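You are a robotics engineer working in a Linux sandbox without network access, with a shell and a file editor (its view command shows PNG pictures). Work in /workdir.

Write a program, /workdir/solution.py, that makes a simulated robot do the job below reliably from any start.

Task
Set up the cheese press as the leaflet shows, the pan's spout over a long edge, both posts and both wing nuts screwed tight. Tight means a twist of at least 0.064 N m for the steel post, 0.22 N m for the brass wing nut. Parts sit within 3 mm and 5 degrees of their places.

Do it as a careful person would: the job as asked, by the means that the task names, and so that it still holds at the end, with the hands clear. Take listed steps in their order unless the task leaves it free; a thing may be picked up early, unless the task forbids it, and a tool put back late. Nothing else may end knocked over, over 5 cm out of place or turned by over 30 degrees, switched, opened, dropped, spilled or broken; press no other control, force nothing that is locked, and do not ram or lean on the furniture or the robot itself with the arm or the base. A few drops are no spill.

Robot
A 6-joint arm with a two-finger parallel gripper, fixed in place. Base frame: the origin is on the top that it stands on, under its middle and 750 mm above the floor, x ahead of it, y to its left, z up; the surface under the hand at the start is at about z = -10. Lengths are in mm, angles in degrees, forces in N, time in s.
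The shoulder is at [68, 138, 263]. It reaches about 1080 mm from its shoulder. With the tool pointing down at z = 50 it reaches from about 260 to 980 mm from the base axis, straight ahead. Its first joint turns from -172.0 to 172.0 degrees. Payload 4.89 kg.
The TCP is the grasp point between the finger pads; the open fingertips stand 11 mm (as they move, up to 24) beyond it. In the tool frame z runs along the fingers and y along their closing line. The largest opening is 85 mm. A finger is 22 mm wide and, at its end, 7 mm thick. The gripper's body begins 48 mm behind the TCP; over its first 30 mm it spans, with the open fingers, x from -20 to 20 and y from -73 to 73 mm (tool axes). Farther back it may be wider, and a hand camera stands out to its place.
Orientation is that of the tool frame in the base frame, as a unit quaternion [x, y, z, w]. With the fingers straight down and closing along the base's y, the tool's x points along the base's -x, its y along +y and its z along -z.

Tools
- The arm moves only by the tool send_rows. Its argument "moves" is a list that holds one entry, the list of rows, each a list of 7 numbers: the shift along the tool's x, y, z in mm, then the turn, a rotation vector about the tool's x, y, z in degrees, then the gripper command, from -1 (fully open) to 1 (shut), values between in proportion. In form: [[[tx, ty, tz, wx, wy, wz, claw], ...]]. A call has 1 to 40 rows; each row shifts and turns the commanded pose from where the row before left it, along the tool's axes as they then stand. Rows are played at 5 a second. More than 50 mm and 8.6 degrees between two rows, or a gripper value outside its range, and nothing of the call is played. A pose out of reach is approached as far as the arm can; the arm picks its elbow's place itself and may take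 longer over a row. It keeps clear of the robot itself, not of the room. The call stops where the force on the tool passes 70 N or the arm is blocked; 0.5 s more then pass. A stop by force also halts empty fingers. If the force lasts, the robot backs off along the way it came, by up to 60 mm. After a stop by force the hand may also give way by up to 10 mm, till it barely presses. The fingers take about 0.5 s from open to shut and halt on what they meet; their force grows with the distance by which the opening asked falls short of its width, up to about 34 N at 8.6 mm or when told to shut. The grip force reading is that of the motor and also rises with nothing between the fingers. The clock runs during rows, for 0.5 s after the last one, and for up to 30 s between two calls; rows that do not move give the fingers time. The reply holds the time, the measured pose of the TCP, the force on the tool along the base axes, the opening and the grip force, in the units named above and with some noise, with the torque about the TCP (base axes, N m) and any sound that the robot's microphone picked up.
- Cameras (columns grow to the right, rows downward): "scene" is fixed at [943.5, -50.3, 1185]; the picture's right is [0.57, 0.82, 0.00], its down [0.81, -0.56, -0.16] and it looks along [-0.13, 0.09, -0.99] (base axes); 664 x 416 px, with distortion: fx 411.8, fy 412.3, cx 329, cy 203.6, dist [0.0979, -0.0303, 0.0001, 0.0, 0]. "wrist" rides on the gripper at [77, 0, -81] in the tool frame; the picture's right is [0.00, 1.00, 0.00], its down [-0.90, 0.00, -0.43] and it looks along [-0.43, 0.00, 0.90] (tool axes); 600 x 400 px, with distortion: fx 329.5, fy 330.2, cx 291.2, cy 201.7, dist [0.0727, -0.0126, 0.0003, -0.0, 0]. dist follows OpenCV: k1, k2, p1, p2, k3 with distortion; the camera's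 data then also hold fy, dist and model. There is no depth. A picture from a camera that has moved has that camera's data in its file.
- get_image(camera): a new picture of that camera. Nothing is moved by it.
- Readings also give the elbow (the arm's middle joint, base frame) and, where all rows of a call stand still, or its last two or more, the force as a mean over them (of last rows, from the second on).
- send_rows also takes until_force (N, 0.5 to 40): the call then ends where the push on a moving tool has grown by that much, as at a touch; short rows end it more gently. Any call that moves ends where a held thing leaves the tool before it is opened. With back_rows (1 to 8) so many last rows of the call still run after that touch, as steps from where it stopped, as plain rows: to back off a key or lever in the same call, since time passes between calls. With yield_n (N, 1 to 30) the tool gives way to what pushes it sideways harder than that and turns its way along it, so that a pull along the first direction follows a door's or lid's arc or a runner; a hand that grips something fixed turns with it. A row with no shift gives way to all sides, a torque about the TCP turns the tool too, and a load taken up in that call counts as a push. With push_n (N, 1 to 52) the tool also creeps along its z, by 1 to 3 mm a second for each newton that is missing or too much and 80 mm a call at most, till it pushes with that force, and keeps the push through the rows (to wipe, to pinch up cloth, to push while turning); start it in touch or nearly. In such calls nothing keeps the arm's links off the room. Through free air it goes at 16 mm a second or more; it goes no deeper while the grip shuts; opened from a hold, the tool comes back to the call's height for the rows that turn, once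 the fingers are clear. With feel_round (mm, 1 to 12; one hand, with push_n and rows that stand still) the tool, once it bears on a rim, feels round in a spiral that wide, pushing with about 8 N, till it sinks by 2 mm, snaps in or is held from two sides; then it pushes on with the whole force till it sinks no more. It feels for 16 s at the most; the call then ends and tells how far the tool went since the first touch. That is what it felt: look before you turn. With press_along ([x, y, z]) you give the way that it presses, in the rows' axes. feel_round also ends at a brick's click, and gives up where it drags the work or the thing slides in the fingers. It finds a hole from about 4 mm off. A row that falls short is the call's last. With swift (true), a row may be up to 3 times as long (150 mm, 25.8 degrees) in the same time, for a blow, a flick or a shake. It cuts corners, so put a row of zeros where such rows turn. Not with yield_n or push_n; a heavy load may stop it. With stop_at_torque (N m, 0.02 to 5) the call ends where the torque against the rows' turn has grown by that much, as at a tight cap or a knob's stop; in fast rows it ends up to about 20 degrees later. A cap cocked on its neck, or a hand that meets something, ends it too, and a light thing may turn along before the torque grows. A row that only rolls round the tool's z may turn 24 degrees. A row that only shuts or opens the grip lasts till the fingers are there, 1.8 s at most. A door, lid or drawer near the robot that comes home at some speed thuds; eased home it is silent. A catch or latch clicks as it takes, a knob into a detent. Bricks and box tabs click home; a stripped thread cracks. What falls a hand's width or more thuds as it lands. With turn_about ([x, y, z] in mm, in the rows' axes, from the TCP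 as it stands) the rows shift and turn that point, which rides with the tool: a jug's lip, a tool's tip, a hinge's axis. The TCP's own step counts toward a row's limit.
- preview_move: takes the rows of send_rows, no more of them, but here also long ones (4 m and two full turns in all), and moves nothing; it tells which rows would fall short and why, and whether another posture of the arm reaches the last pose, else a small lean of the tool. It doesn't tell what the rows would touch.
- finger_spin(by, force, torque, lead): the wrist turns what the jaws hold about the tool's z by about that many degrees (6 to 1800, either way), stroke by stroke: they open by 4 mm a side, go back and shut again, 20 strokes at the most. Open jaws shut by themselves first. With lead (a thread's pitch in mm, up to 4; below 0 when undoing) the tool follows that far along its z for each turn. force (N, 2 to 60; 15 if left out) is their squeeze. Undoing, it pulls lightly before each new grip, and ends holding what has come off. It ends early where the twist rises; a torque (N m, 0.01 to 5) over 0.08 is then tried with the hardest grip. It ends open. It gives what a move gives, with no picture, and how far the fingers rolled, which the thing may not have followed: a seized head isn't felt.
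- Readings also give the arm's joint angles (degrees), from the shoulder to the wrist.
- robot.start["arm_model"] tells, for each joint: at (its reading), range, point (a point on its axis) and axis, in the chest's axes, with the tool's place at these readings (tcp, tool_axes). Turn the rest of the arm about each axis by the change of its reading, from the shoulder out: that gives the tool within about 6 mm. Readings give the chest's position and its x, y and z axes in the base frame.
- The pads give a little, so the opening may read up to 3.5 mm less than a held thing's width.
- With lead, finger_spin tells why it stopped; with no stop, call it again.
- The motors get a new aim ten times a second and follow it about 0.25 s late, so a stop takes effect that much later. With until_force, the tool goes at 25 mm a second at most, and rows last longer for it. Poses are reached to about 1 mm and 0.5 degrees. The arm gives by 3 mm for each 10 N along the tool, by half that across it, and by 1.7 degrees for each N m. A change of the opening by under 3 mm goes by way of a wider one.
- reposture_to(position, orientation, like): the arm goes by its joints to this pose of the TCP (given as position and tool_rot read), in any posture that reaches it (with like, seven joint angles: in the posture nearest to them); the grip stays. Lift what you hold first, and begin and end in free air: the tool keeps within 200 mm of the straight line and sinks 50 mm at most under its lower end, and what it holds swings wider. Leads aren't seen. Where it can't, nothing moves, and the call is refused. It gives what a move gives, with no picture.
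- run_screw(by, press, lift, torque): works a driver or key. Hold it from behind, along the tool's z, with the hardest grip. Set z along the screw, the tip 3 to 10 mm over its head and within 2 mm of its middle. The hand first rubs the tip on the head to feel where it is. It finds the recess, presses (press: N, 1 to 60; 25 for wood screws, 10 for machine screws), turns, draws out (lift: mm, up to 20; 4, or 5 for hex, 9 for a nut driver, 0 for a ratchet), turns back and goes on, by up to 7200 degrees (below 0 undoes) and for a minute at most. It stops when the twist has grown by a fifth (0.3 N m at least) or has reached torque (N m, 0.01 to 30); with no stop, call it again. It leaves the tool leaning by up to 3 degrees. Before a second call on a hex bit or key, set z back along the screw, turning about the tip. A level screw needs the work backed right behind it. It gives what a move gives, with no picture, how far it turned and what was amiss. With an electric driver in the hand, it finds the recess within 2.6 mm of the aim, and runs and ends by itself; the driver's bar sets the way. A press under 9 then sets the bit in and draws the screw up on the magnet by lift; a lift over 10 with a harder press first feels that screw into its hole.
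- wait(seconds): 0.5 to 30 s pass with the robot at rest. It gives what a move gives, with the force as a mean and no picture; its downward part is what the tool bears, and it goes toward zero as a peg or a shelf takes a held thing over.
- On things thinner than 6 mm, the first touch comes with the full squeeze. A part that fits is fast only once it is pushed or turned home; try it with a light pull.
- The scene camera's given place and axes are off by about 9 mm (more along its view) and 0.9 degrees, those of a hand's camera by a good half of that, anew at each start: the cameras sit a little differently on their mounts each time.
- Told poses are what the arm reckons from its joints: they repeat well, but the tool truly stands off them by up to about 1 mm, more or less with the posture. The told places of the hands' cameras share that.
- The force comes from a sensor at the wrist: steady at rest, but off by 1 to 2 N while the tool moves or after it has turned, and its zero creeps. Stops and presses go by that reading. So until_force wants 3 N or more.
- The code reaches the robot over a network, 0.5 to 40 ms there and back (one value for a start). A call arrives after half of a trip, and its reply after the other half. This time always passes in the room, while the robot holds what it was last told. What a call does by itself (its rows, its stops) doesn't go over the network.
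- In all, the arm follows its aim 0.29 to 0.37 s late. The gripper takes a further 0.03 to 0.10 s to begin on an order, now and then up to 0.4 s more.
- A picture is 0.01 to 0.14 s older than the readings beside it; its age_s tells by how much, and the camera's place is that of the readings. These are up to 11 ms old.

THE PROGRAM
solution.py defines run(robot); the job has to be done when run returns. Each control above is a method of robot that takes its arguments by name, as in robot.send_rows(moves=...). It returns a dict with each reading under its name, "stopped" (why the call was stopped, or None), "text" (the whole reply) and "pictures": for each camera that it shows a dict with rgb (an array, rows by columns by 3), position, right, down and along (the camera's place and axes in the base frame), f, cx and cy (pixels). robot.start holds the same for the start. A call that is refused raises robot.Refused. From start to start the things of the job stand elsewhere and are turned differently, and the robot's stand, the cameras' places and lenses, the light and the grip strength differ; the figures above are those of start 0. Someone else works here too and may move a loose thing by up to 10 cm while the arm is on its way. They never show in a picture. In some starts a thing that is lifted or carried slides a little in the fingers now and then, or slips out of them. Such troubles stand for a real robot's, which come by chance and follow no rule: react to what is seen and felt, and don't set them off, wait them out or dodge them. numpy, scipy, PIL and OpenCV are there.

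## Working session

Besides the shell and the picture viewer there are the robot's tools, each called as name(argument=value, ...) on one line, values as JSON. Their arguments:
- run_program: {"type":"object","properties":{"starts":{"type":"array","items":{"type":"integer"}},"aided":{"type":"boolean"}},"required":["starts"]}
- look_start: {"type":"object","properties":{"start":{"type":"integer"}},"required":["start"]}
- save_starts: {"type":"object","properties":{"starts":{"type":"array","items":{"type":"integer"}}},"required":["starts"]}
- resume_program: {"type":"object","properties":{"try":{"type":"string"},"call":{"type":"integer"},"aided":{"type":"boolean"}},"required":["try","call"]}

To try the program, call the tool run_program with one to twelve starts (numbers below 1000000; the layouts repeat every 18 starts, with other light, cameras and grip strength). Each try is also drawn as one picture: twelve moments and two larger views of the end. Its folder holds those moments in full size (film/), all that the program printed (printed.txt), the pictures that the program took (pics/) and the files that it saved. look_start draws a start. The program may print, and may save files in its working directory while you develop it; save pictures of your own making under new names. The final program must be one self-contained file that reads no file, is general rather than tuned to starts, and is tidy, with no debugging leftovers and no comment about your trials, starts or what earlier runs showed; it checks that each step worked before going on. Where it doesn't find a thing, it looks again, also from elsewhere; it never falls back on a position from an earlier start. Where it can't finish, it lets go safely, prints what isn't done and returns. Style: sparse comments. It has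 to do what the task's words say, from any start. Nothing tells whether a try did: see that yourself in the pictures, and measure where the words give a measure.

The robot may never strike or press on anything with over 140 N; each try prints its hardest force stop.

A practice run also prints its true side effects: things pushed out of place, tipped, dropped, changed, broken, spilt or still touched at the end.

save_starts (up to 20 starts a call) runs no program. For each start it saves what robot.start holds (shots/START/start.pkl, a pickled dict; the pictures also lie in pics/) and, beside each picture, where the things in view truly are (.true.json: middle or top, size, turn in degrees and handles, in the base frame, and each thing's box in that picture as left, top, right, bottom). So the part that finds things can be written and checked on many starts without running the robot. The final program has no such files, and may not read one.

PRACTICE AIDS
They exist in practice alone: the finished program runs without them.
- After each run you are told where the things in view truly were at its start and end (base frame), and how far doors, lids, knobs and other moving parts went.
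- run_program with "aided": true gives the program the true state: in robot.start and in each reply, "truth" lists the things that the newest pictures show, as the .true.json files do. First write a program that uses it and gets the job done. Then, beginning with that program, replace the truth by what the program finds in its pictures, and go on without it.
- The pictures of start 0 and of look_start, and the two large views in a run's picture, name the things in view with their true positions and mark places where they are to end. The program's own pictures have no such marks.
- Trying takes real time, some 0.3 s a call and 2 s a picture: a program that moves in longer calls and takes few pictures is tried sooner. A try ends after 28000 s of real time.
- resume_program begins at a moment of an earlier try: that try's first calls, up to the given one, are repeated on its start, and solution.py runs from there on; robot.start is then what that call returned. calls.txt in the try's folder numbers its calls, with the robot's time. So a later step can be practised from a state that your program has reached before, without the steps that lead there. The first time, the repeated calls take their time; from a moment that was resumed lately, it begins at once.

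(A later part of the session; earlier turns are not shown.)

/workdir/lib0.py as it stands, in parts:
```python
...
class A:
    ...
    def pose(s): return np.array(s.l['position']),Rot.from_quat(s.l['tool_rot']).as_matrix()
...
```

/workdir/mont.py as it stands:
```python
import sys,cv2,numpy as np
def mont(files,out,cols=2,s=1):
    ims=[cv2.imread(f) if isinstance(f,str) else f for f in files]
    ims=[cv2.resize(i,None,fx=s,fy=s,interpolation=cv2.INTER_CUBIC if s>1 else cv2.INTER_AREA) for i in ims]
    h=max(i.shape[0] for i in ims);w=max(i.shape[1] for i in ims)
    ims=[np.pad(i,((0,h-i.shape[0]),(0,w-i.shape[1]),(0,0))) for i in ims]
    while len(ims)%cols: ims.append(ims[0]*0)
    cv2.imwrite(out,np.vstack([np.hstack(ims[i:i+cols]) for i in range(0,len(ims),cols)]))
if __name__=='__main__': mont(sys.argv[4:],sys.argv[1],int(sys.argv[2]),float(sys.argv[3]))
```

```bash
cd /workdir; cut -c1-250 runs/004_start0/printed.txt | head -40
```

```text
/workdir/runs/004_start0 True
go 1.6 [600.4  99.9 329.4] e [ 0.4 -0.1 -0.6] [0.   0.11 0.  ] F [0.1, 0.0, -0.5] [-0.02, 0.01, 0.0] o 85.3 0.0 {}
wait 2.7 [600.2  99.9 329.4] e [ 0.2 -0.1 -0.6] [0. 0. 0.] F [0.1, -0.2, -0.1] [0.02, 0.01, 0.0] o 85.3 0.0 {'mean force': [-0.09, -0.2, -0.31]}
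wait 3.7 [600.2  99.9 329.3] e [ 0.2 -0.1 -0.7] [0. 0. 0.] F [0.0, -0.4, -0.1] [0.05, 0.01, 0.0] o 85.3 0.1 {'mean force': [0.05, -0.2, -0.22]}
wait 6.2 [600.2  99.9 329.4] e [ 0.2 -0.1 -0.6] [0. 0. 0.] F [0.3, 0.1, -0.2] [-0.03, 0.04, -0.01] o 85.3 0.0 {'mean force': [0.08, -0.17, -0.25]}
go 8.0 [700.8 -42.9 199.2] e [ 0.8  0.1 -0.8] [0.23 0.11 0.  ] F [0.1, 0.1, 0.5] [-0.02, 0.0, 0.01] o 85.3 0.0 {}
wait 9.0 [700.6 -42.5 199.5] e [ 0.6  0.5 -0.5] [0. 0. 0.] F [-0.2, 0.3, 0.3] [-0.04, -0.04, 0.01] o 85.3 0.0 {'mean force': [-0.11, 0.2, 0.29]}
wait 10.1 [700.6 -42.5 199.5] e [ 0.6  0.5 -0.5] [0. 0. 0.] F [-0.2, 0.0, 0.3] [0.01, -0.03, 0.01] o 85.3 0.0 {'mean force': [-0.05, -0.01, 0.28]}
L 11.3 [676.1 -42.9 169.8] e [0.9  0.1  0.02] [0. 0. 0.] F [-0.1, 0.1, -0.1] [0.0, -0.02, 0.0] o 85.3 0.1 {'mean force': [0.17, -0.07, -0.31]}
L 13.1 [744.2 -43.1 139.7] e [ 0.51 -0.1  -0.38] [ 0.22 -0.18 -0.05] F [1.9, -1.4, 0.8] [0.17, 0.18, -0.1] o 85.3 0.1 {'mean force': [1.6, -1.35, 1.28]}
L 16.0 [693.7 -72.7 170. ] e [1.1  0.44 0.22] [-0.14 -0.21  0.  ] F [-0.1, -0.6, 1.8] [0.08, 0.0, 0.02] o 85.3 0.1 {'mean force': [-0.11, -0.69, 1.95]}
L 18.6 [714.6 -49.2 173.4] e [ 0.82  0.35 -0.09] [-0.17  0.03  0.02] F [-0.3, -2.1, 3.7] [0.35, -0.01, 0.06] o 85.3 0.0 {'mean force': [-0.32, -1.96, 3.5]}
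L 22.1 [614. -99. 154.] e [ 0.96 -0.02  0.6 ] [-0.15  0.08  0.02] F [-1.0, 1.1, 0.5] [-0.14, -0.1, -0.06] o 85.3 0.1 {'mean force': [-1.22, 1.01, 0.75]}
L 25.5 [706.3 -36.2 173.8] e [0.08 0.25 0.31] [0.04 0.18 0.14] F [1.0, 0.0, -1.9] [0.03, 0.15, 0.0] o 85.3 0.0 {'mean force': [0.91, 0.27, -1.73]}
L 28.2 [727.9 -12.4 169.6] e [ 0.5   0.46 -0.18] [ 0.06 -0.1  -0.1 ] F [0.7, 1.2, -3.5] [-0.17, 0.08, -0.04] o 85.3 0.1 {'mean force': [0.62, 1.2, -3.49]}
L 30.8 [718.3 -43.  173.8] e [0.73 0.   0.31] [ 0.1  -0.21  0.12] F [0.8, 1.8, -3.7] [-0.23, 0.02, -0.09] o 85.3 0.1 {'mean force': [0.81, 1.77, -3.75]}
L 34.3 [710.9 -75.8 239.9] e [ 0.9   0.08 -0.19] [0.   0.16 0.04] F [2.3, 0.4, -1.5] [0.05, 0.26, 0.08] o 85.3 0.0 {'mean force': [1.89, 0.49, -1.59]}
L 37.9 [637.  -43.  121.5] e [ 0.39  0.   -0.06] [0.22 0.18 0.05] F [-1.1, 1.3, -0.5] [-0.16, -0.18, -0.06] o 85.3 0.1 {'mean force': [-1.42, 1.55, -0.47]}
grip 39.0 [637.1 -43.2 121.8] e [ 0.49 -0.2   0.24] [ 0.   -0.18  0.  ] F [-1.0, 1.5, -0.6] [-0.17, -0.18, -0.07] o 59.8 0.1 {'mean force': [-1.12, 1.41, -0.76]}
grip 40.0 [637.1 -43.1 121.8] e [ 0.49 -0.1   0.24] [ 0.   -0.18  0.  ] F [-1.1, 1.6, -0.9] [-0.18, -0.2, -0.08] o 40.1 0.1 {'mean force': [-1.04, 1.49, -0.87]}
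grip 41.1 [637.1 -43.1 121.8] e [ 0.49 -0.1   0.24] [ 0.   -0.18  0.  ] F [-1.4, 1.5, -0.9] [-0.18, -0.25, -0.07] o 25.2 0.0 {'mean force': [-1.13, 1.5, -0.88]}
grip 42.1 [637.1 -43.1 121.7] e [ 0.49 -0.1   0.14] [ 0.   -0.18  0.  ] F [-1.0, 1.5, -1.0] [-0.17, -0.19, -0.07] o 9.9 0.0 {'mean force': [-1.14, 1.48, -0.97]}
grip 43.2 [637.1 -43.1 121.7] e [ 0.49 -0.1   0.14] [ 0.   -0.18  0.  ] F [-0.9, 1.6, -0.9] [-0.19, -0.18, -0.07] o 0.0 25.5 {'mean force': [-1.05, 1.49, -0.99]}
grip 44.6 [637.1 -43.1 121.6] e [ 0.49 -0.1   0.04] [ 0.   -0.18  0.  ] F [-1.2, 1.2, -0.9] [-0.14, -0.22, -0.05] o 85.3 0.0 {'mean force': [-1.02, 1.42, -0.94]}
L 51.9 [ 822.2 -487.1  109.1] e [1.49 0.9  1.09] [ 0.01 -0.41  0.23] F [0.2, 0.0, 0.1] [0.0, 0.02, -0.01] o 85.3 0.0 {'mean force': [-0.24, 0.27, 0.4], 'the upper arm leant on something, up to 36 N': '', 'hardest press of base, trunk or arm so far': 
L 56.0 [ 817.8 -462.   103.6] e [ 1.34  0.24 -0.92] [0.04 0.26 0.32] F [-0.1, 1.5, -3.2] [-0.29, -0.03, -0.03] o 85.3 0.1 {'mean force': [-0.12, 1.31, -3.25], 'the upper arm leant on something, up to 36 N': '', 'hardest press of base, trunk or arm so
L 60.5 [ 817.3 -510.   105.5] e [0.84 3.76 0.98] [ -0.17  -0.1  -12.03] F [0.0, -0.2, 2.0] [0.0, 0.01, 0.03] o 85.3 0.0 {'out of reach, approached as far as the arm can': 'row 19 (row 19: joint 3 at its end (1 is at the shoulder); short by 2.0 mm and
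L 66.0 [ 868.4 -257.3  126.2] e [ 55.69  -0.3  -33.81] [ -0.18  -0.28 -12.05] F [0.5, -0.1, -0.2] [0.02, 0.07, -0.01] o 85.3 0.0 {'mean force': [0.21, 0.11, -0.46], 'hardest press of base, trunk or arm so far': '42 N'}
L 69.2 [ 869.5 -231.1  123.1] e [ 61.04   0.14 -33.42] [ -0.28  -0.29 -12.09] F [-0.4, 1.5, -3.7] [-0.29, -0.07, -0.01] o 85.3 0.1 {'mean force': [-0.28, 1.4, -3.61], 'hardest press of base, trunk or arm so far': '42 N'}
L 74.3 [ 858.8 -282.   122.7] e [ 50.34   0.76 -33.82] [ -0.21  -0.45 -11.8 ] F [-0.3, -0.3, 2.3] [0.0, -0.02, 0.02] o 85.3 0.1 {'mean force': [-0.3, -0.23, 2.42], 'hardest press of base, trunk or arm so far': '42 N'}
L 79.7 [ 755.  -327.1   81. ] e [ 39.29  21.9  -34.01] [ -0.06  -0.5  -11.83] F [0.5, -0.3, -0.2] [0.05, 0.07, 0.0] o 85.3 0.1 {'mean force': [0.26, -0.07, -0.34], 'hardest press of base, trunk or arm so far': '42 N'}
L 83.0 [ 756.4 -301.3   78.2] e [ 44.94  21.94 -33.32] [  0.04  -0.24 -11.85] F [0.0, 1.1, -2.7] [-0.28, -0.03, -0.04] o 85.3 0.1 {'mean force': [-0.07, 1.51, -2.91], 'hardest press of base, trunk or arm so far': '42 N'}
L 88.0 [ 745.1 -351.5   78. ] e [ 33.64  23.26 -33.52] [  0.04  -0.4  -11.63] F [0.0, 0.8, 2.7] [0.0, -0.07, -0.04] o 85.3 0.0 {'mean force': [-0.04, 0.75, 2.51], 'hardest press of base, trunk or arm so far': '42 N'}
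L 93.7 [ 880.6 -368.    96.6] e [ 32.89  -5.   -33.41] [ -0.29  -0.16 -11.82] F [0.9, 0.1, -0.1] [-0.02, 0.11, 0.0] o 85.3 0.1 {'mean force': [0.27, 0.21, 0.27], 'hardest press of base, trunk or arm so far': '42 N'}
L 97.0 [ 881.9 -342.3   93.7] e [ 38.44  -5.06 -32.82] [ -0.22  -0.01 -11.71] F [0.1, 1.4, -3.3] [-0.27, 0.01, -0.02] o 85.3 0.0 {'mean force': [-0.26, 1.31, -3.39], 'hardest press of base, trunk or arm so far': '42 N'}
L 102.0 [ 871.2 -392.6   93.6] e [ 27.74  -3.84 -32.92] [ -0.19  -0.28 -11.88] F [-0.7, 0.2, 2.0] [-0.06, -0.07, 0.02] o 85.3 0.0 {'mean force': [-0.66, -0.02, 2.28], 'hardest press of base, trunk or arm so far': '42 N'}
L 112.3 [881.4 166.1  61.4] e [142.21   5.75 -33.86] [ -0.36  -0.29 -11.88] F [-0.6, -1.8, 3.8] [0.28, -0.04, 0.07] o 85.3 0.0 {'mean force': [-0.34, -1.7, 3.75], 'hardest press of base, trunk or arm so far': '42 N'}
L 113.8 [908.7 152.6  56.9] e [135.87   0.51 -33.59] [ -1.14  -3.27 -14.11] F [-0.2, -1.5, 4.4] [0.14, -0.19, -0.01] o 85.3 0.0 {'out of reach, approached as far as the arm can': 'row 4 (row 4: joint 3 at its end (1 is at the shoulder); short by 5.0 
L 116.3 [886.2 150.1  59.7] e [133.92   5.7  -34.53] [ -1.33  -2.92 -13.81] F [-0.7, -1.1, 3.3] [0.09, -0.09, 0.04] o 85.3 0.0 {'mean force': [-0.6, -1.1, 3.18], 'hardest press of base, trunk or arm so far': '42 N'}
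L 124.6 [959.3 305.9 150.4] e [220.11   5.55  60.14] [  12.52   -7.67 -106.8 ] F [-0.9, -0.1, 1.2] [0.03, -0.09, 0.04] o 85.3 0.0 {'out of reach, approached as far as the arm can': 'row 3 (row 3: joint 3 at its end (1 is at the shoulder); short by 10
```

View /workdir/runs/004_start0/film.png

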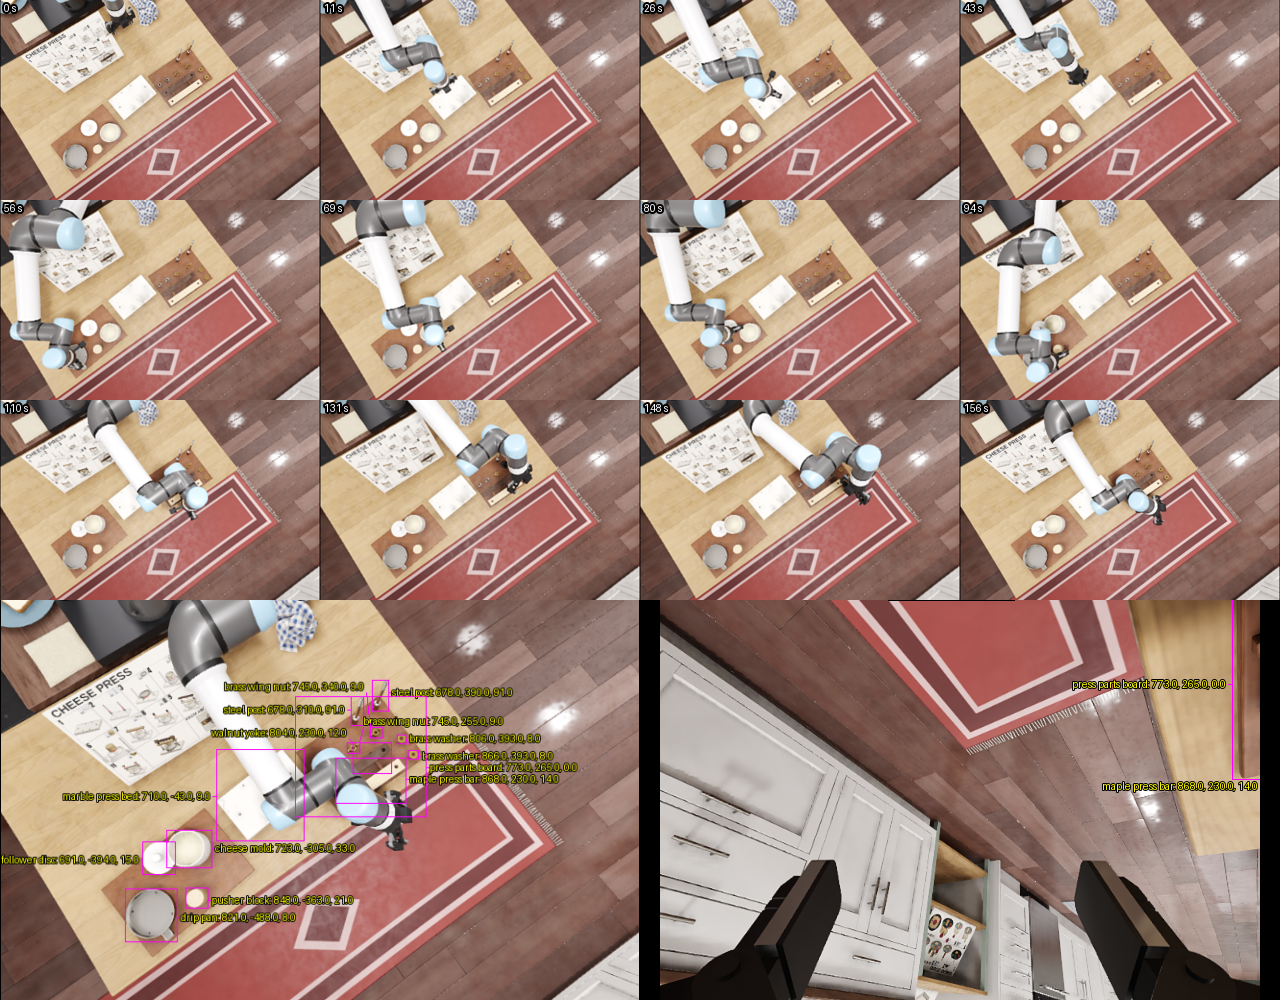

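```bash
cd /workdir; ls runs/004_start0/film; python3 - <<'EOF'
import pickle,json
for i in range(16,20):
    l=pickle.load(open(f'runs/004_start0/p{i}.pkl','rb'))['last']
    print(l['joint angles'],l['elbow'],l['position'])
print(l.keys())
print(pickle.load(open(f'runs/004_start0/p18.pkl','rb'))['last']['text'])
import numpy as np
for i in range(18):
    T=json.load(open(f'shots/{i}/pics/000_scene.true.json'))['things']+json.load(open(f'shots/{i}/pics/000_wrist.true.json'))['things']
    D={t['name']:t for t in T}
    m=D['maple press bar']; a=np.radians(m['yaw']-90); R=np.array([[np.cos(a),np.sin(a)],[-np.sin(a),np.cos(a)]])
    f=lambda t:(R@(np.array(t['centre'][:2])-m['centre'][:2])+[868,230]).round().tolist()+[t['yaw']-m['yaw']]
    print(i,m['yaw'],[f(D[k]) if k in D else None for k in ('marble press bed','follower disc','cheese press leaflet')])
EOF
```

```text
00_0s.png
01_11s.png
02_26s.png
03_43s.png
04_56s.png
05_69s.png
06_80s.png
07_94s.png
08_110s.png
09_131s.png
10_148s.png
11_156s.png
[-40.3, 81.8, 0.0, 3.5, 81.7, 93.0, -40.4] [385.0, -267.0, 323.9] [822.2, -487.1, 109.1]
[-38.2, 63.3, 0.0, 45.2, 115.8, 96.7, 41.1] [362.9, -228.9, 453.9] [817.8, -462.0, 103.6]
[-44.9, 82.3, 0.0, 3.3, 81.9, 80.8, -113.1] [363.9, -292.0, 320.2] [817.3, -510.0, 105.5]
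[-26.4, 62.1, 0.0, 40.6, 98.2, 91.4, -14.2] [399.9, -160.8, 462.0] [868.4, -257.3, 126.2]
dict_keys(['stopped', 'text', 'time_s', 'position', 'tool_rot', 'contact_force', 'mean force', 'torque', 'opening', 'finger_force', 'joint angles', 'elbow', "joints allow a turn about the tool's z of", 'chest position', 'chest axes', 'hardest press of base, trunk or arm so far', 'truth'])
time_s: 60.5
position: [817.3, -510.0, 105.5]
tool_rot: [-0.557, 0.826, 0.047, 0.072]
contact_force: [0.0, -0.2, 2.0]
torque: [0.0, 0.01, 0.03]
opening: 85.3
finger_force: 0.0
joint angles: [-44.9, 82.3, 0.0, 3.3, 81.9, 80.8, -113.1]
elbow: [363.9, -292.0, 320.2]
out of reach, approached as far as the arm can: row 19 (row 19: joint 3 at its end (1 is at the shoulder); short by 2.0 mm and 4.0 degrees)
joints allow a turn about the tool's z of: [280.0, -60.0]
the upper arm leant on something, up to 42 N
chest position: [-0.1, 0.0, 263.0]
chest axes: [[1.0, 0.0, 0.0004], [0.0, 1.0, -0.0001], [-0.0004, 0.0001, 1.0]]
hardest press of base, trunk or arm so far: 42 N
0 90.0 [[710.0, -43.0, 5.0], [716.0, -349.0, 5.0], [361.0, -150.0, 0.0]]
1 45.0 [[723.0, -44.0, -3.0], [695.0, -346.0, 0.0], [374.0, -109.0, 14.0]]
2 90.0 [[735.0, -50.0, 0.0], [702.0, -354.0, 3.0], [373.0, -7.0, 19.0]]
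3 90.0 [[733.0, -39.0, -2.0], [702.0, -354.0, 9.0], [408.0, -147.0, 15.0]]
4 90.0 [[746.0, -48.0, 1.0], [724.0, -342.0, -7.0], [358.0, 1.0, -11.0]]
5 90.0 [[719.0, -42.0, -3.0], [702.0, -357.0, 4.0], [413.0, -169.0, 14.0]]
6 90.0 [[733.0, -40.0, 1.0], [715.0, -343.0, -4.0], None]
7 45.0 [[737.0, -45.0, 1.0], [701.0, -346.0, -6.0], [371.0, 6.0, -12.0]]
8 45.0 [[762.0, -44.0, 3.0], [710.0, -341.0, 2.0], [358.0, -22.0, 7.0]]
9 45.0 [[741.0, -47.0, 2.0], [719.0, -338.0, -1.0], [382.0, -85.0, 10.0]]
10 90.0 [[783.0, -39.0, 1.0], [709.0, -337.0, 2.0], None]
11 45.0 [[773.0, -46.0, 3.0], [712.0, -337.0, 1.0], None]
12 45.0 [[707.0, -43.0, 3.0], [711.0, -351.0, 4.0], None]
13 45.0 [[704.0, -39.0, 1.0], [706.0, -338.0, -5.0], [405.0, -83.0, -8.0]]
14 45.0 [[780.0, -41.0, -2.0], [706.0, -339.0, -4.0], [393.0, -75.0, -2.0]]
15 45.0 [[735.0, -50.0, 0.0], [698.0, -334.0, 1.0], [372.0, -62.0, -5.0]]
16 90.0 [[741.0, -46.0, 2.0], [702.0, -362.0, 4.0], [389.0, 1.0, -2.0]]
17 45.0 [[736.0, -43.0, -2.0], [705.0, -351.0, -3.0], [369.0, -100.0, 11.0]]
```

```bash
cd /workdir
cat > ba0.py <<'EOF'
import pickle,cv2,numpy as np,time
from scipy.spatial.transform import Rotation as Rot
from scipy.optimize import least_squares
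np.set_printoptions(precision=3,suppress=True,linewidth=200)
L=[pickle.load(open(f'runs/004_start0/p{i}.pkl','rb')) for i in range(19)]
P=[l['pictures']['wrist'] for l in L]
def Rc(p):
    u,s,v=np.linalg.svd(np.array([p['right'],p['down'],p['along']]).T); return u@v
def K(p): return np.array([[p['f'],0,p['cx']],[0,p['fy'],p['cy']],[0,0,1]])
if __name__=='__main__':
  for l,p in zip(L[:6],P):
    R=Rot.from_quat(l['last']['tool_rot']).as_matrix()
    print(R.T@(p['position']-l['last']['position']),Rot.from_matrix(R.T@Rc(p)).as_rotvec(degrees=True),p['age_s'],p['right'])
  t=time.time()
  sift=cv2.SIFT_create(contrastThreshold=0.01)
  F=[]
  for p in P[:10]:
    m=np.full((400,600),255,np.uint8); m[250:,:190]=0; m[250:,405:]=0
    k,d=sift.detectAndCompute(cv2.cvtColor(p['rgb'],cv2.COLOR_RGB2GRAY),m)
    uv=np.array([x.pt for x in k]); n=cv2.undistortPoints(uv[:,None],K(p),p['dist'])[:,0]
    F.append((np.c_[n,np.ones(len(n))],d))
  M=[]
  for i in range(10):
    for j in range(i):
        mm=cv2.BFMatcher().knnMatch(F[i][1],F[j][1],2)
        g=[(a.queryIdx,a.trainIdx) for a,b in mm if a.distance<.75*b.distance]
        for a,b in g: M.append((i,j,*F[i][0][a],*F[j][0][b]))
  M=np.array(M); print(len(M),[len(f[0]) for f in F],time.time()-t)
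  RC=np.array([Rc(p) for p in P]); C=np.array([p['position'] for p in P])
  def res(x,M):
    i=M[:,0].astype(int);j=M[:,1].astype(int)
    R=RC@Rot.from_rotvec(x[3:],degrees=True).as_matrix(); c=C+RC@x[:3]
    a=np.einsum('nij,nj->ni',R[i],M[:,2:5]);b=np.einsum('nij,nj->ni',R[j],M[:,5:8])
    n=np.cross(a,b);n/=np.linalg.norm(n,axis=1)[:,None]
    return ((c[i]-c[j])*n).sum(1)
  M=M[abs(res(np.zeros(6),M))<20]
  s=least_squares(res,np.zeros(6),args=(M,),loss='cauchy',f_scale=2); s=least_squares(res,s.x,args=(M,),loss='cauchy',f_scale=.4)
  print(len(M),s.x,np.median(abs(s.fun)),(abs(s.fun)<1).sum())
  for k in range(10):
    m=M[(M[:,0]!=k)&(M[:,1]!=k)]
    print(least_squares(res,s.x,args=(m,),loss='cauchy',f_scale=.4).x)
EOF
python3 ba0.py; python3 - <<'EOF'
import pickle
from mont import mont
L=[pickle.load(open(f'/workdir/runs/004_start0/p{i}.pkl','rb')) for i in (1,4,11,13,14,17)]
mont([l['pictures']['wrist']['rgb'][:,:,::-1] for l in L],'/workdir/v/a.png',2,1.2)
EOF
python3 -c "import torch" ; python3 -c "import sklearn"; python3 -c "import numba"; python3 -c "import matplotlib"; which gcc g++
```

```text
[ 76.6  -1.4 -81.7] [-19.978 -20.006  88.354] 0.019 [-0.  1. -0.]
[ 76.79   -1.214 -81.939] [-19.944 -20.133  88.413] 0.02 [0.001 1.    0.002]
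[ 78.335  -1.122 -81.875] [-20.033 -19.888  88.384] 0.015 [-0.866  0.5   -0.003]
[ 78.568   0.086 -81.552] [-20.047 -19.985  88.297] 0.042 [-0.865 -0.501  0.003]
[ 76.948  -1.527 -81.817] [-19.98  -20.031  88.347] 0.039 [-0.5    0.866 -0.002]
[ 75.634  -0.193 -82.29 ] [-20.054 -20.01   88.421] 0.027 [ 0.865  0.501 -0.002]
2106 [682, 498, 704, 577, 703, 586, 622, 790, 937, 602] 1.500798225402832
1205 [-2.07   2.624 -2.831  0.329 -0.072 -0.049] 0.5742928637137172 766
[-2.125  2.706 -3.237  0.34  -0.058 -0.137]
[-2.175  2.444 -3.27   0.3   -0.048 -0.133]
[-2.068  2.522 -2.909  0.31  -0.071 -0.055]
[-2.104  2.563 -3.441  0.319 -0.08  -0.038]
[-2.042  2.535 -2.873  0.315 -0.078 -0.018]
[-2.047  2.674 -2.892  0.334 -0.073 -0.097]
[-2.03   2.714 -2.718  0.342 -0.079 -0.025]
[-2.082  2.74  -2.683  0.355 -0.066 -0.03 ]
[-2.     2.601  0.772  0.372 -0.082 -0.009]
[-2.107  2.536 -2.789  0.313 -0.064 -0.078]Traceback (most recent call last):
  File "<string>", line 1, in <module>
    import torch
ModuleNotFoundError: No module named 'torch'
Traceback (most recent call last):
  File "<string>", line 1, in <module>
    import sklearn
ModuleNotFoundError: No module named 'sklearn'
Traceback (most recent call last):
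  File "<string>", line 1, in <module>
    import numba
ModuleNotFoundError: No module named 'numba'
Traceback (most recent call last):
  File "<string>", line 1, in <module>
    import matplotlib
ModuleNotFoundError: No module named 'matplotlib'
which: no gcc in (/usr/local/sbin:/usr/local/bin:/usr/sbin:/usr/bin:/sbin:/bin)
which: no g++ in (/usr/local/sbin:/usr/local/bin:/usr/sbin:/usr/bin:/sbin:/bin)
```

View /workdir/v/a.png

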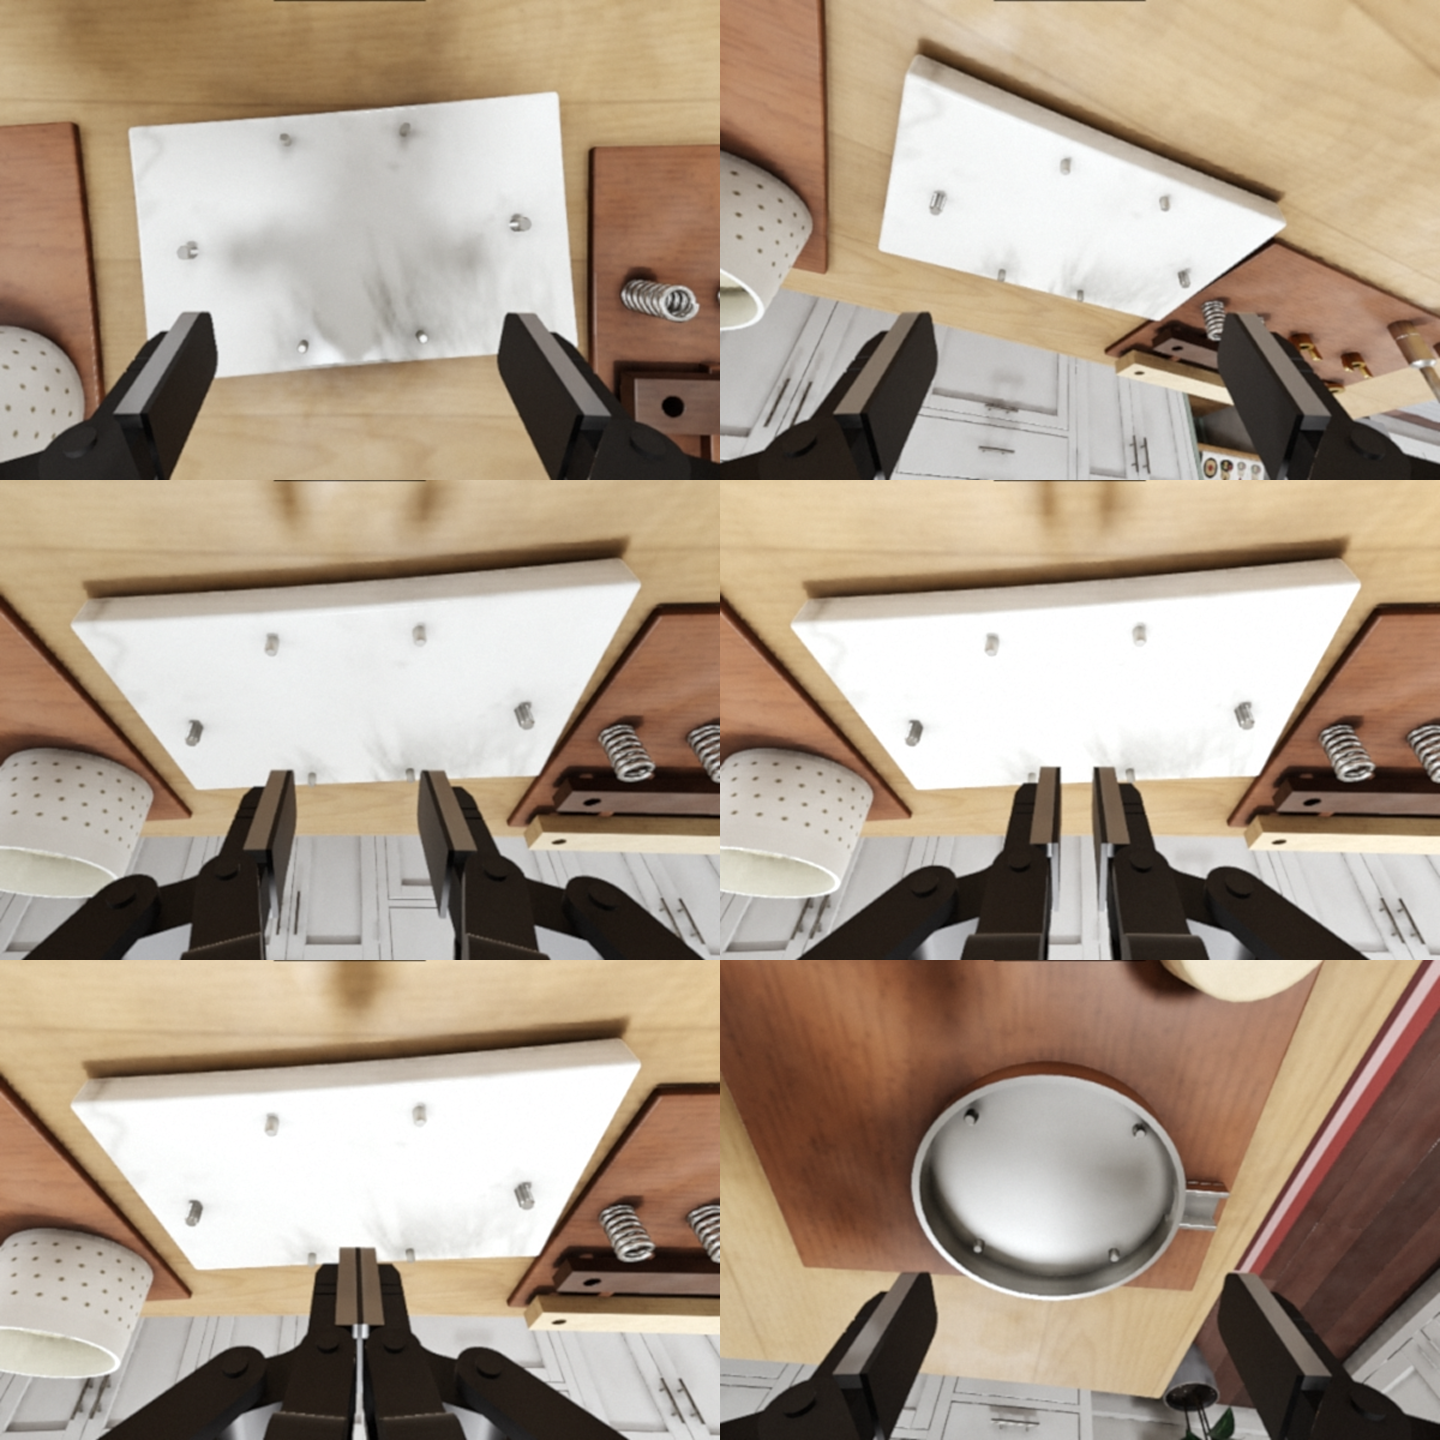

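```bash
cd /workdir; cat > t.py <<'EOF'
import pickle,numpy as np
from ba0 import *
M0=np.array([[0,1,0],[-.9028,0,-.4302],[-.4302,0,.9028]]).T
A=[];B=[]
for i in list(range(0,10))+list(range(16,40,2)):
    l=pickle.load(open(f'runs/004_start0/p{i}.pkl','rb'));p=l['pictures']['wrist']
    Rq=Rot.from_quat(l['last']['tool_rot']).as_matrix()
    R=Rc(p)@M0.T
    d=p['position']-l['last']['position']
    print(i,d-R@[77,0,-81.5],Rot.from_matrix(Rq.T@R).as_rotvec(degrees=True),l['last']['joint angles'])
    A.append(np.c_[R,np.eye(3)]);B.append(d)
x=np.linalg.lstsq(np.vstack(A),np.hstack(B))[0];print(x,np.std(np.vstack(A)@x-np.hstack(B)))
EOF
python3 t.py
```

```text
0 [ 0.426 -1.407  0.216] [ 0.023 -0.015 -0.019] [-16.5, 26.1, 0.0, 100.3, 126.4, 90.0, -16.6]
1 [ 0.507 -1.459  0.343] [ 0.108 -0.071  0.067] [-13.0, 48.7, 0.0, 62.8, 87.2, 95.2, -11.9]
2 [ 0.153 -1.668  0.339] [-0.09   0.026 -0.02 ] [-18.7, 28.4, 0.0, 96.7, 125.2, 90.0, -78.7]
3 [ 0.529 -1.368  0.375] [-0.021 -0.05  -0.083] [-13.3, 29.0, 0.0, 97.7, 133.6, 97.4, -133.9]
4 [ 0.729 -1.373  0.37 ] [ 0.038 -0.033 -0.02 ] [-33.8, 18.7, 0.0, 124.2, 154.6, 67.8, -61.5]
5 [ 0.63  -1.471  0.599] [-0.038 -0.062  0.041] [-17.7, 31.5, 0.0, 89.2, 113.1, 83.3, 41.7]
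6 [ 0.586 -1.485  0.504] [-0.104 -0.031 -0.048] [-12.7, 31.9, 0.0, 91.0, 123.0, 89.9, 107.4]
7 [ 0.225 -1.583  0.426] [-0.044 -0.086 -0.043] [-16.6, 27.6, 0.0, 100.9, 138.3, 87.0, 163.5]
8 [ 0.372 -1.62   0.746] [-0.096 -0.099 -0.006] [-26.7, 28.7, 0.0, 84.7, 101.5, 67.9, 60.9]
9 [ 0.543 -1.523  0.194] [0.001 0.087 0.055] [-21.6, 25.2, 0.0, 126.6, 174.9, 80.9, -19.7]
16 [ 0.519 -1.337  0.481] [0.04  0.015 0.056] [-40.3, 81.8, 0.0, 3.5, 81.7, 93.0, -40.4]
18 [ 0.551 -1.155  0.366] [0.048 0.017 0.038] [-44.9, 82.3, 0.0, 3.3, 81.9, 80.8, -113.1]
20 [ 0.471 -1.416  0.618] [ 0.061 -0.022 -0.032] [-22.3, 56.7, 0.0, 54.4, 114.9, 99.6, 69.4]
22 [ 0.72  -1.615  0.473] [0.061 0.032 0.001] [-34.7, 52.1, 0.0, 67.7, 115.6, 91.8, -22.8]
24 [ 0.542 -1.537  0.256] [0.05  0.116 0.066] [-40.3, 51.0, 0.0, 71.2, 119.4, 80.3, -108.9]
26 [ 0.812 -1.692  0.335] [ 0.03   0.011 -0.042] [-28.8, 66.5, 0.0, 39.6, 110.7, 99.0, 62.5]
28 [ 0.35  -1.213  0.369] [-0.017 -0.013  0.022] [3.4, 59.7, 0.0, 58.0, 121.4, 93.9, -134.9]
30 [ 0.505 -1.504  0.536] [0.009 0.045 0.067] [-1.2, 60.7, 0.0, 55.1, 115.6, 82.1, -107.5]
32 [ 0.433 -1.347  0.246] [0.039 0.055 0.061] [4.7, 59.0, 0.0, 56.5, 139.0, 73.3, -56.3]
34 [ 0.712 -1.434  0.22 ] [ 0.066 -0.129 -0.009] [5.8, 48.2, 0.0, 70.1, 133.1, 85.6, 113.2]
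36 [ 0.68  -1.592  0.437] [ 0.061  0.051 -0.063] [7.5, 44.6, 0.0, 85.0, 154.8, 91.3, 16.7]
38 [ 0.523 -1.779  0.323] [ 0.026 -0.007 -0.011] [4.1, 80.5, 0.0, 4.6, 99.4, 85.3, 110.0]
[ 76.935   0.043 -81.448   0.504  -1.493   0.447] 0.14146065262456664
```

```bash
cd /workdir
cat > geo.py <<'EOF'
import pickle,cv2,numpy as np,time
from scipy.spatial.transform import Rotation as Rot
from scipy.optimize import least_squares
np.set_printoptions(precision=2,suppress=True,linewidth=200)
OFF=np.array([.504,-1.493,.447])
class V:
    x=np.zeros(6)
    def __init__(s,run,i):
        l=pickle.load(open(f'runs/{run}/p{i}.pkl','rb'));p=l['pictures']['wrist'];s.p=p;s.rgb=p['rgb']
        u,_,v=np.linalg.svd(np.array([p['right'],p['down'],p['along']]).T); s.R0=u@v; s.C0=p['position']-OFF
        s.K=np.array([[p['f'],0,p['cx']],[0,p['fy'],p['cy']],[0,0,1]])
    @property
    def R(s): return s.R0@Rot.from_rotvec(s.x[3:],degrees=True).as_matrix()
    @property
    def C(s): return s.C0+s.R0@s.x[:3]
    def proj(s,X):
        X=np.asarray(X,float);c=(X-s.C)@s.R;n=c[...,:2]/c[...,2:];r=(n*n).sum(-1,keepdims=True);d=s.p['dist']
        return n*(1+d[0]*r+d[1]*r*r)*[s.p['f'],s.p['fy']]+[s.p['cx'],s.p['cy']]
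    def ray(s,uv):
        n=cv2.undistortPoints(np.array(uv,float).reshape(-1,1,2),s.K,s.p['dist'])[:,0]; return np.c_[n,np.ones(len(n))]
    def plane(s,o,a,b,h,res):
        g=np.arange(-h[0],h[0],res);k=np.arange(-h[1],h[1],res)
        X=np.array(o)+g[None,:,None]*np.array(a)+k[:,None,None]*np.array(b)
        uv=s.proj(X).astype('f4'); return cv2.remap(s.rgb,uv[...,0],uv[...,1],cv2.INTER_CUBIC)[:,:,::-1].copy()
if __name__=='__main__':
  W=[V('004_start0',i) for i in range(10)]
  sift=cv2.SIFT_create(contrastThreshold=0.01,enable_precise_upscale=True)
  F=[]
  for w in W:
    m=np.full((400,600),255,np.uint8); m[250:,:190]=0; m[250:,405:]=0
    k,d=sift.detectAndCompute(cv2.cvtColor(w.rgb,cv2.COLOR_RGB2GRAY),m)
    F.append((w.ray([x.pt for x in k]),d))
  M=[]
  for i in range(10):
    for j in range(i):
        for a,b in cv2.BFMatcher().knnMatch(F[i][1],F[j][1],2):
            if a.distance<.75*b.distance: M.append((i,j,*F[i][0][a.queryIdx],*F[j][0][a.trainIdx]))
  M=np.array(M)
  RC=np.array([w.R0 for w in W]); C=np.array([w.C0 for w in W])
  def res(x,M,pts=False):
    i=M[:,0].astype(int);j=M[:,1].astype(int)
    R=RC@Rot.from_rotvec(x[3:],degrees=True).as_matrix(); c=C+RC@x[:3]
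    a=np.einsum('nij,nj->ni',R[i],M[:,2:5]);b=np.einsum('nij,nj->ni',R[j],M[:,5:8])
    n=np.cross(a,b);nn=np.linalg.norm(n,axis=1)
    if pts: return c[i]+a*((np.cross(c[j]-c[i],b)*n).sum(1)/nn**2)[:,None],nn
    return ((c[i]-c[j])*n).sum(1)/nn
  M=M[abs(res(np.zeros(6),M))<20]
  s=least_squares(res,np.zeros(6),args=(M,),loss='cauchy',f_scale=2); s=least_squares(res,s.x,args=(M,),loss='cauchy',f_scale=.4)
  print(len(M),s.x.tolist(),np.median(abs(s.fun)),(abs(s.fun)<1).sum())
  X,nn=res(s.x,M,True); z=X[(abs(s.fun)<.7)&(nn>.25),2]
  print(list(zip(range(-16,22),np.histogram(z,np.arange(-16.5,22))[0].tolist())))
  np.save('cal0.npy',s.x)
else: V.x=np.load('cal0.npy')
EOF
python3 geo.py; cat > t.py <<'EOF'
from geo import *
from mont import mont
def grid(im,h,res,step=5):
    for ax in (0,1):
        for t in np.arange(-(h[ax]//step)*step,h[ax],step):
            q=int(round((t+h[ax])/res)); L=14 if t%10==0 else 7
            c=int(h[1-ax]/res)
            for o in (0,c-L//2):
                cv2.line(im,*(((q,o),(q,o+L)) if ax==0 else ((o,q),(o+L,q))),(0,255,0),1)
    return im
def top(run,i,o,h,n=400):
    return grid(V(run,i).plane(o,[0,1,0],[1,0,0],(h,h),2*h/n),(h,h),2*h/n)
def side(run,i,o,h,n=400):
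    v=V(run,i); d=np.array(o)-v.C; a=np.array([-d[1],d[0],0]);a/=np.linalg.norm(a)
    return grid(v.plane(o,a,[0,0,-1],(h,h),2*h/n),(h,h),2*h/n)
if __name__=='__main__':
  r='002_start0'
  mont([top(r,13,[806,393,10],20),top(r,13,[745,340,10],25),top(r,13,[804,325,18],25),top(r,13,[868,325,22],25),
  top(r,12,[745,185,30],20),side('004_start0',9,[701.7,51.6,20],20),side('004_start0',9,[645,-17,10],25),side(r,15,[678,310,20],30),
  side(r,15,[745,255,10],30),side('004_start0',9,[745,130,10],30),top(r,9,[716,-349,32],25),top(r,8,[813,-257,68],60)],'v/a.png',4)
EOF
python3 t.py; cp t.py meas.py
```

```text
1293 [-2.028354073426255, 2.357804240636671, -2.2395705229008995, 0.22429504758737276, -0.039375101103652256, -0.16667081093472433] 0.5926103493705412 828
[(-16, 1), (-15, 5), (-14, 0), (-13, 5), (-12, 24), (-11, 49), (-10, 56), (-9, 41), (-8, 15), (-7, 8), (-6, 5), (-5, 6), (-4, 7), (-3, 21), (-2, 34), (-1, 20), (0, 9), (1, 6), (2, 2), (3, 2), (4, 0), (5, 0), (6, 0), (7, 1), (8, 1), (9, 2), (10, 5), (11, 6), (12, 9), (13, 18), (14, 51), (15, 98), (16, 33), (17, 12), (18, 7), (19, 2), (20, 5), (21, 1)]
```

View /workdir/v/a.png

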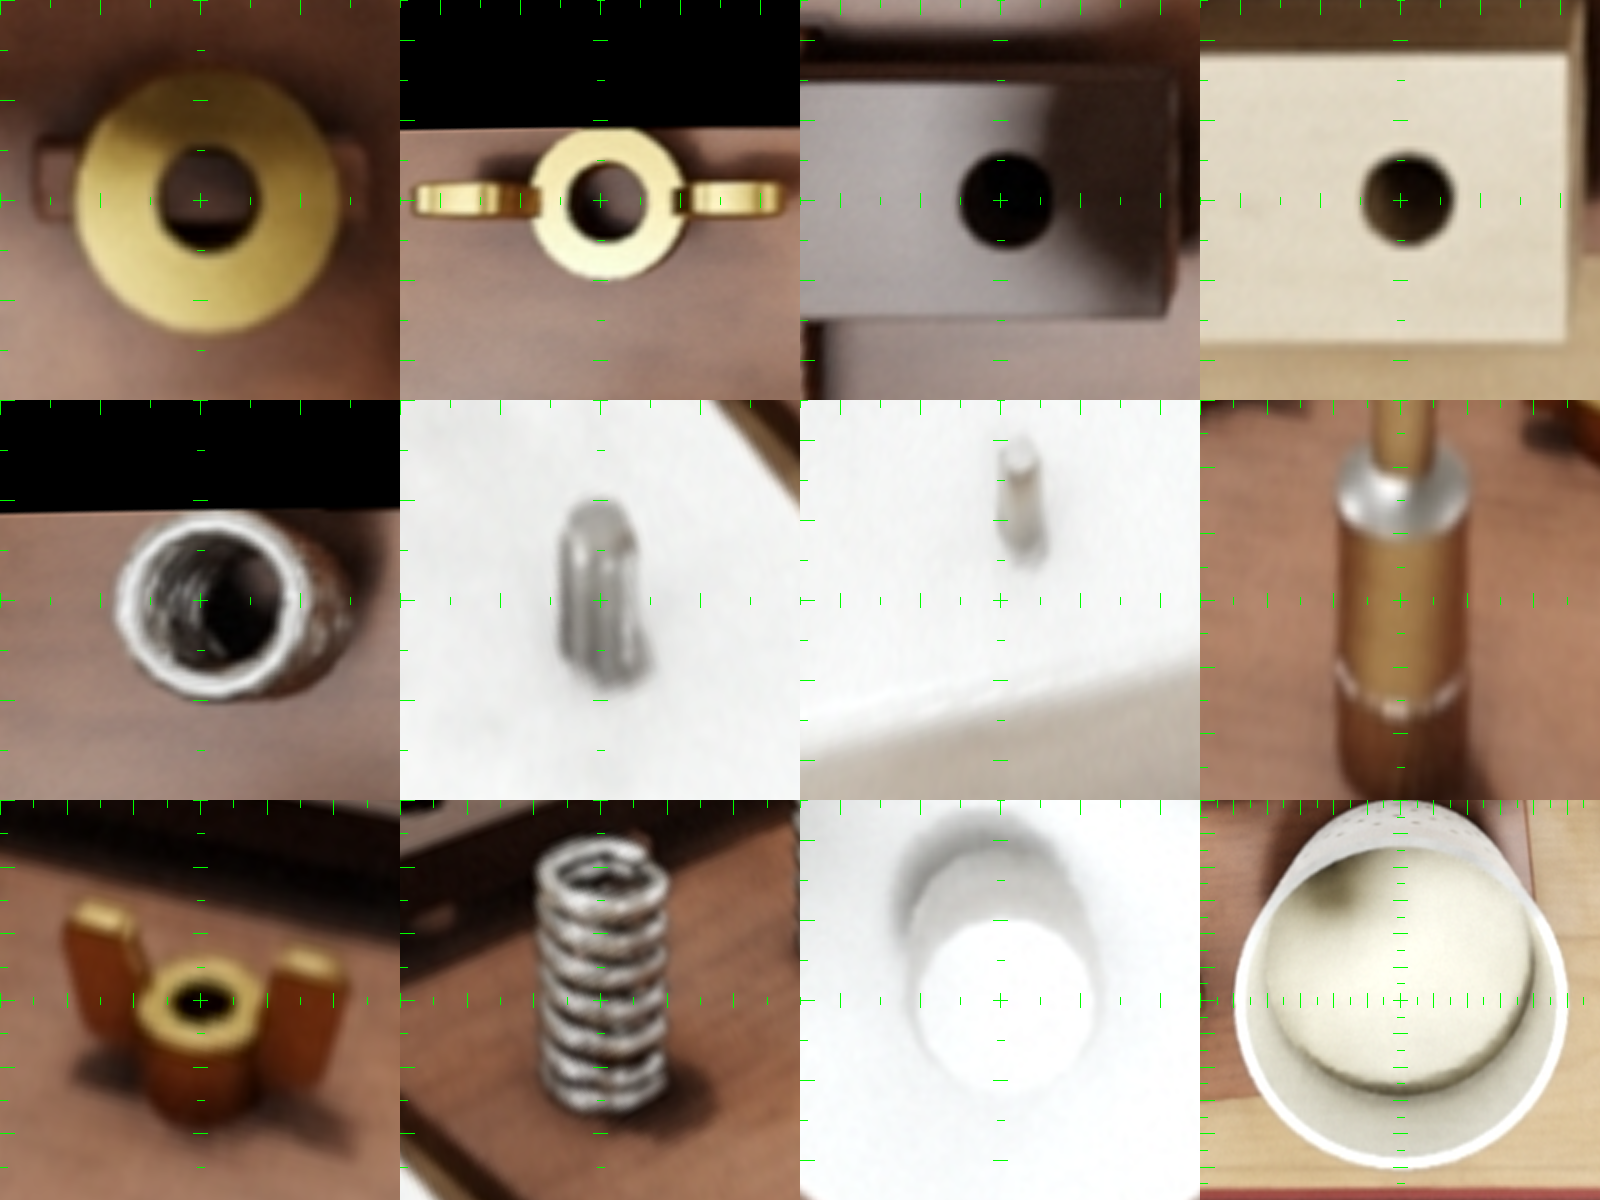

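```bash
cd /workdir
cat > t.py <<'EOF'
import pickle,json,cv2,numpy as np
from mont import mont
ims=[]
for i in (0,1,14,13,17,5):
    d=pickle.load(open(f'shots/{i}/start.pkl','rb'));p=d['pictures']['scene']
    T={t['name']:t for t in json.load(open(f'shots/{i}/pics/000_scene.true.json'))['things']}
    t=T['cheese press leaflet'];a=np.radians(t['yaw']);u=np.array([np.cos(a),np.sin(a),0]);v=np.array([np.sin(a),-np.cos(a),0])
    c=np.array(t['centre']);c[2]=t['foot_top_z'][0]
    def pr(X):
        q=(np.array(X)-p['position'])@np.array([p['right'],p['down'],p['along']]).T;n=q[...,:2]/q[...,2:];r=(n*n).sum(-1,keepdims=True)
        return n*(1+p['dist'][0]*r+p['dist'][1]*r*r)*p['f']+[p['cx'],p['cy']]
    b=T['pusher block'];sh=np.array(b['box']).reshape(2,2).mean(0)-pr(b['centre'])
    im=cv2.resize(p['rgb'][:,:,::-1],None,fx=2,fy=2,interpolation=cv2.INTER_CUBIC)
    for s in (-210,210):
        q=(pr([c+s*u+96.5*v,c+s*u-38*v+[0,0,265],c+s*u-96.5*v])+sh)*2
        cv2.polylines(im,[q.astype('i4')],True,(0,0,255),1)
    m=((pr(c+[0,0,130])+sh)*2).astype(int);x=np.clip(m[0]-280,0,1328-560);y=np.clip(m[1]-220,0,832-440)
    ims.append(im[y:y+440,x:x+560])
mont(ims,'v/a.png',3)
EOF
python3 t.py
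```

```text
(no output)
```

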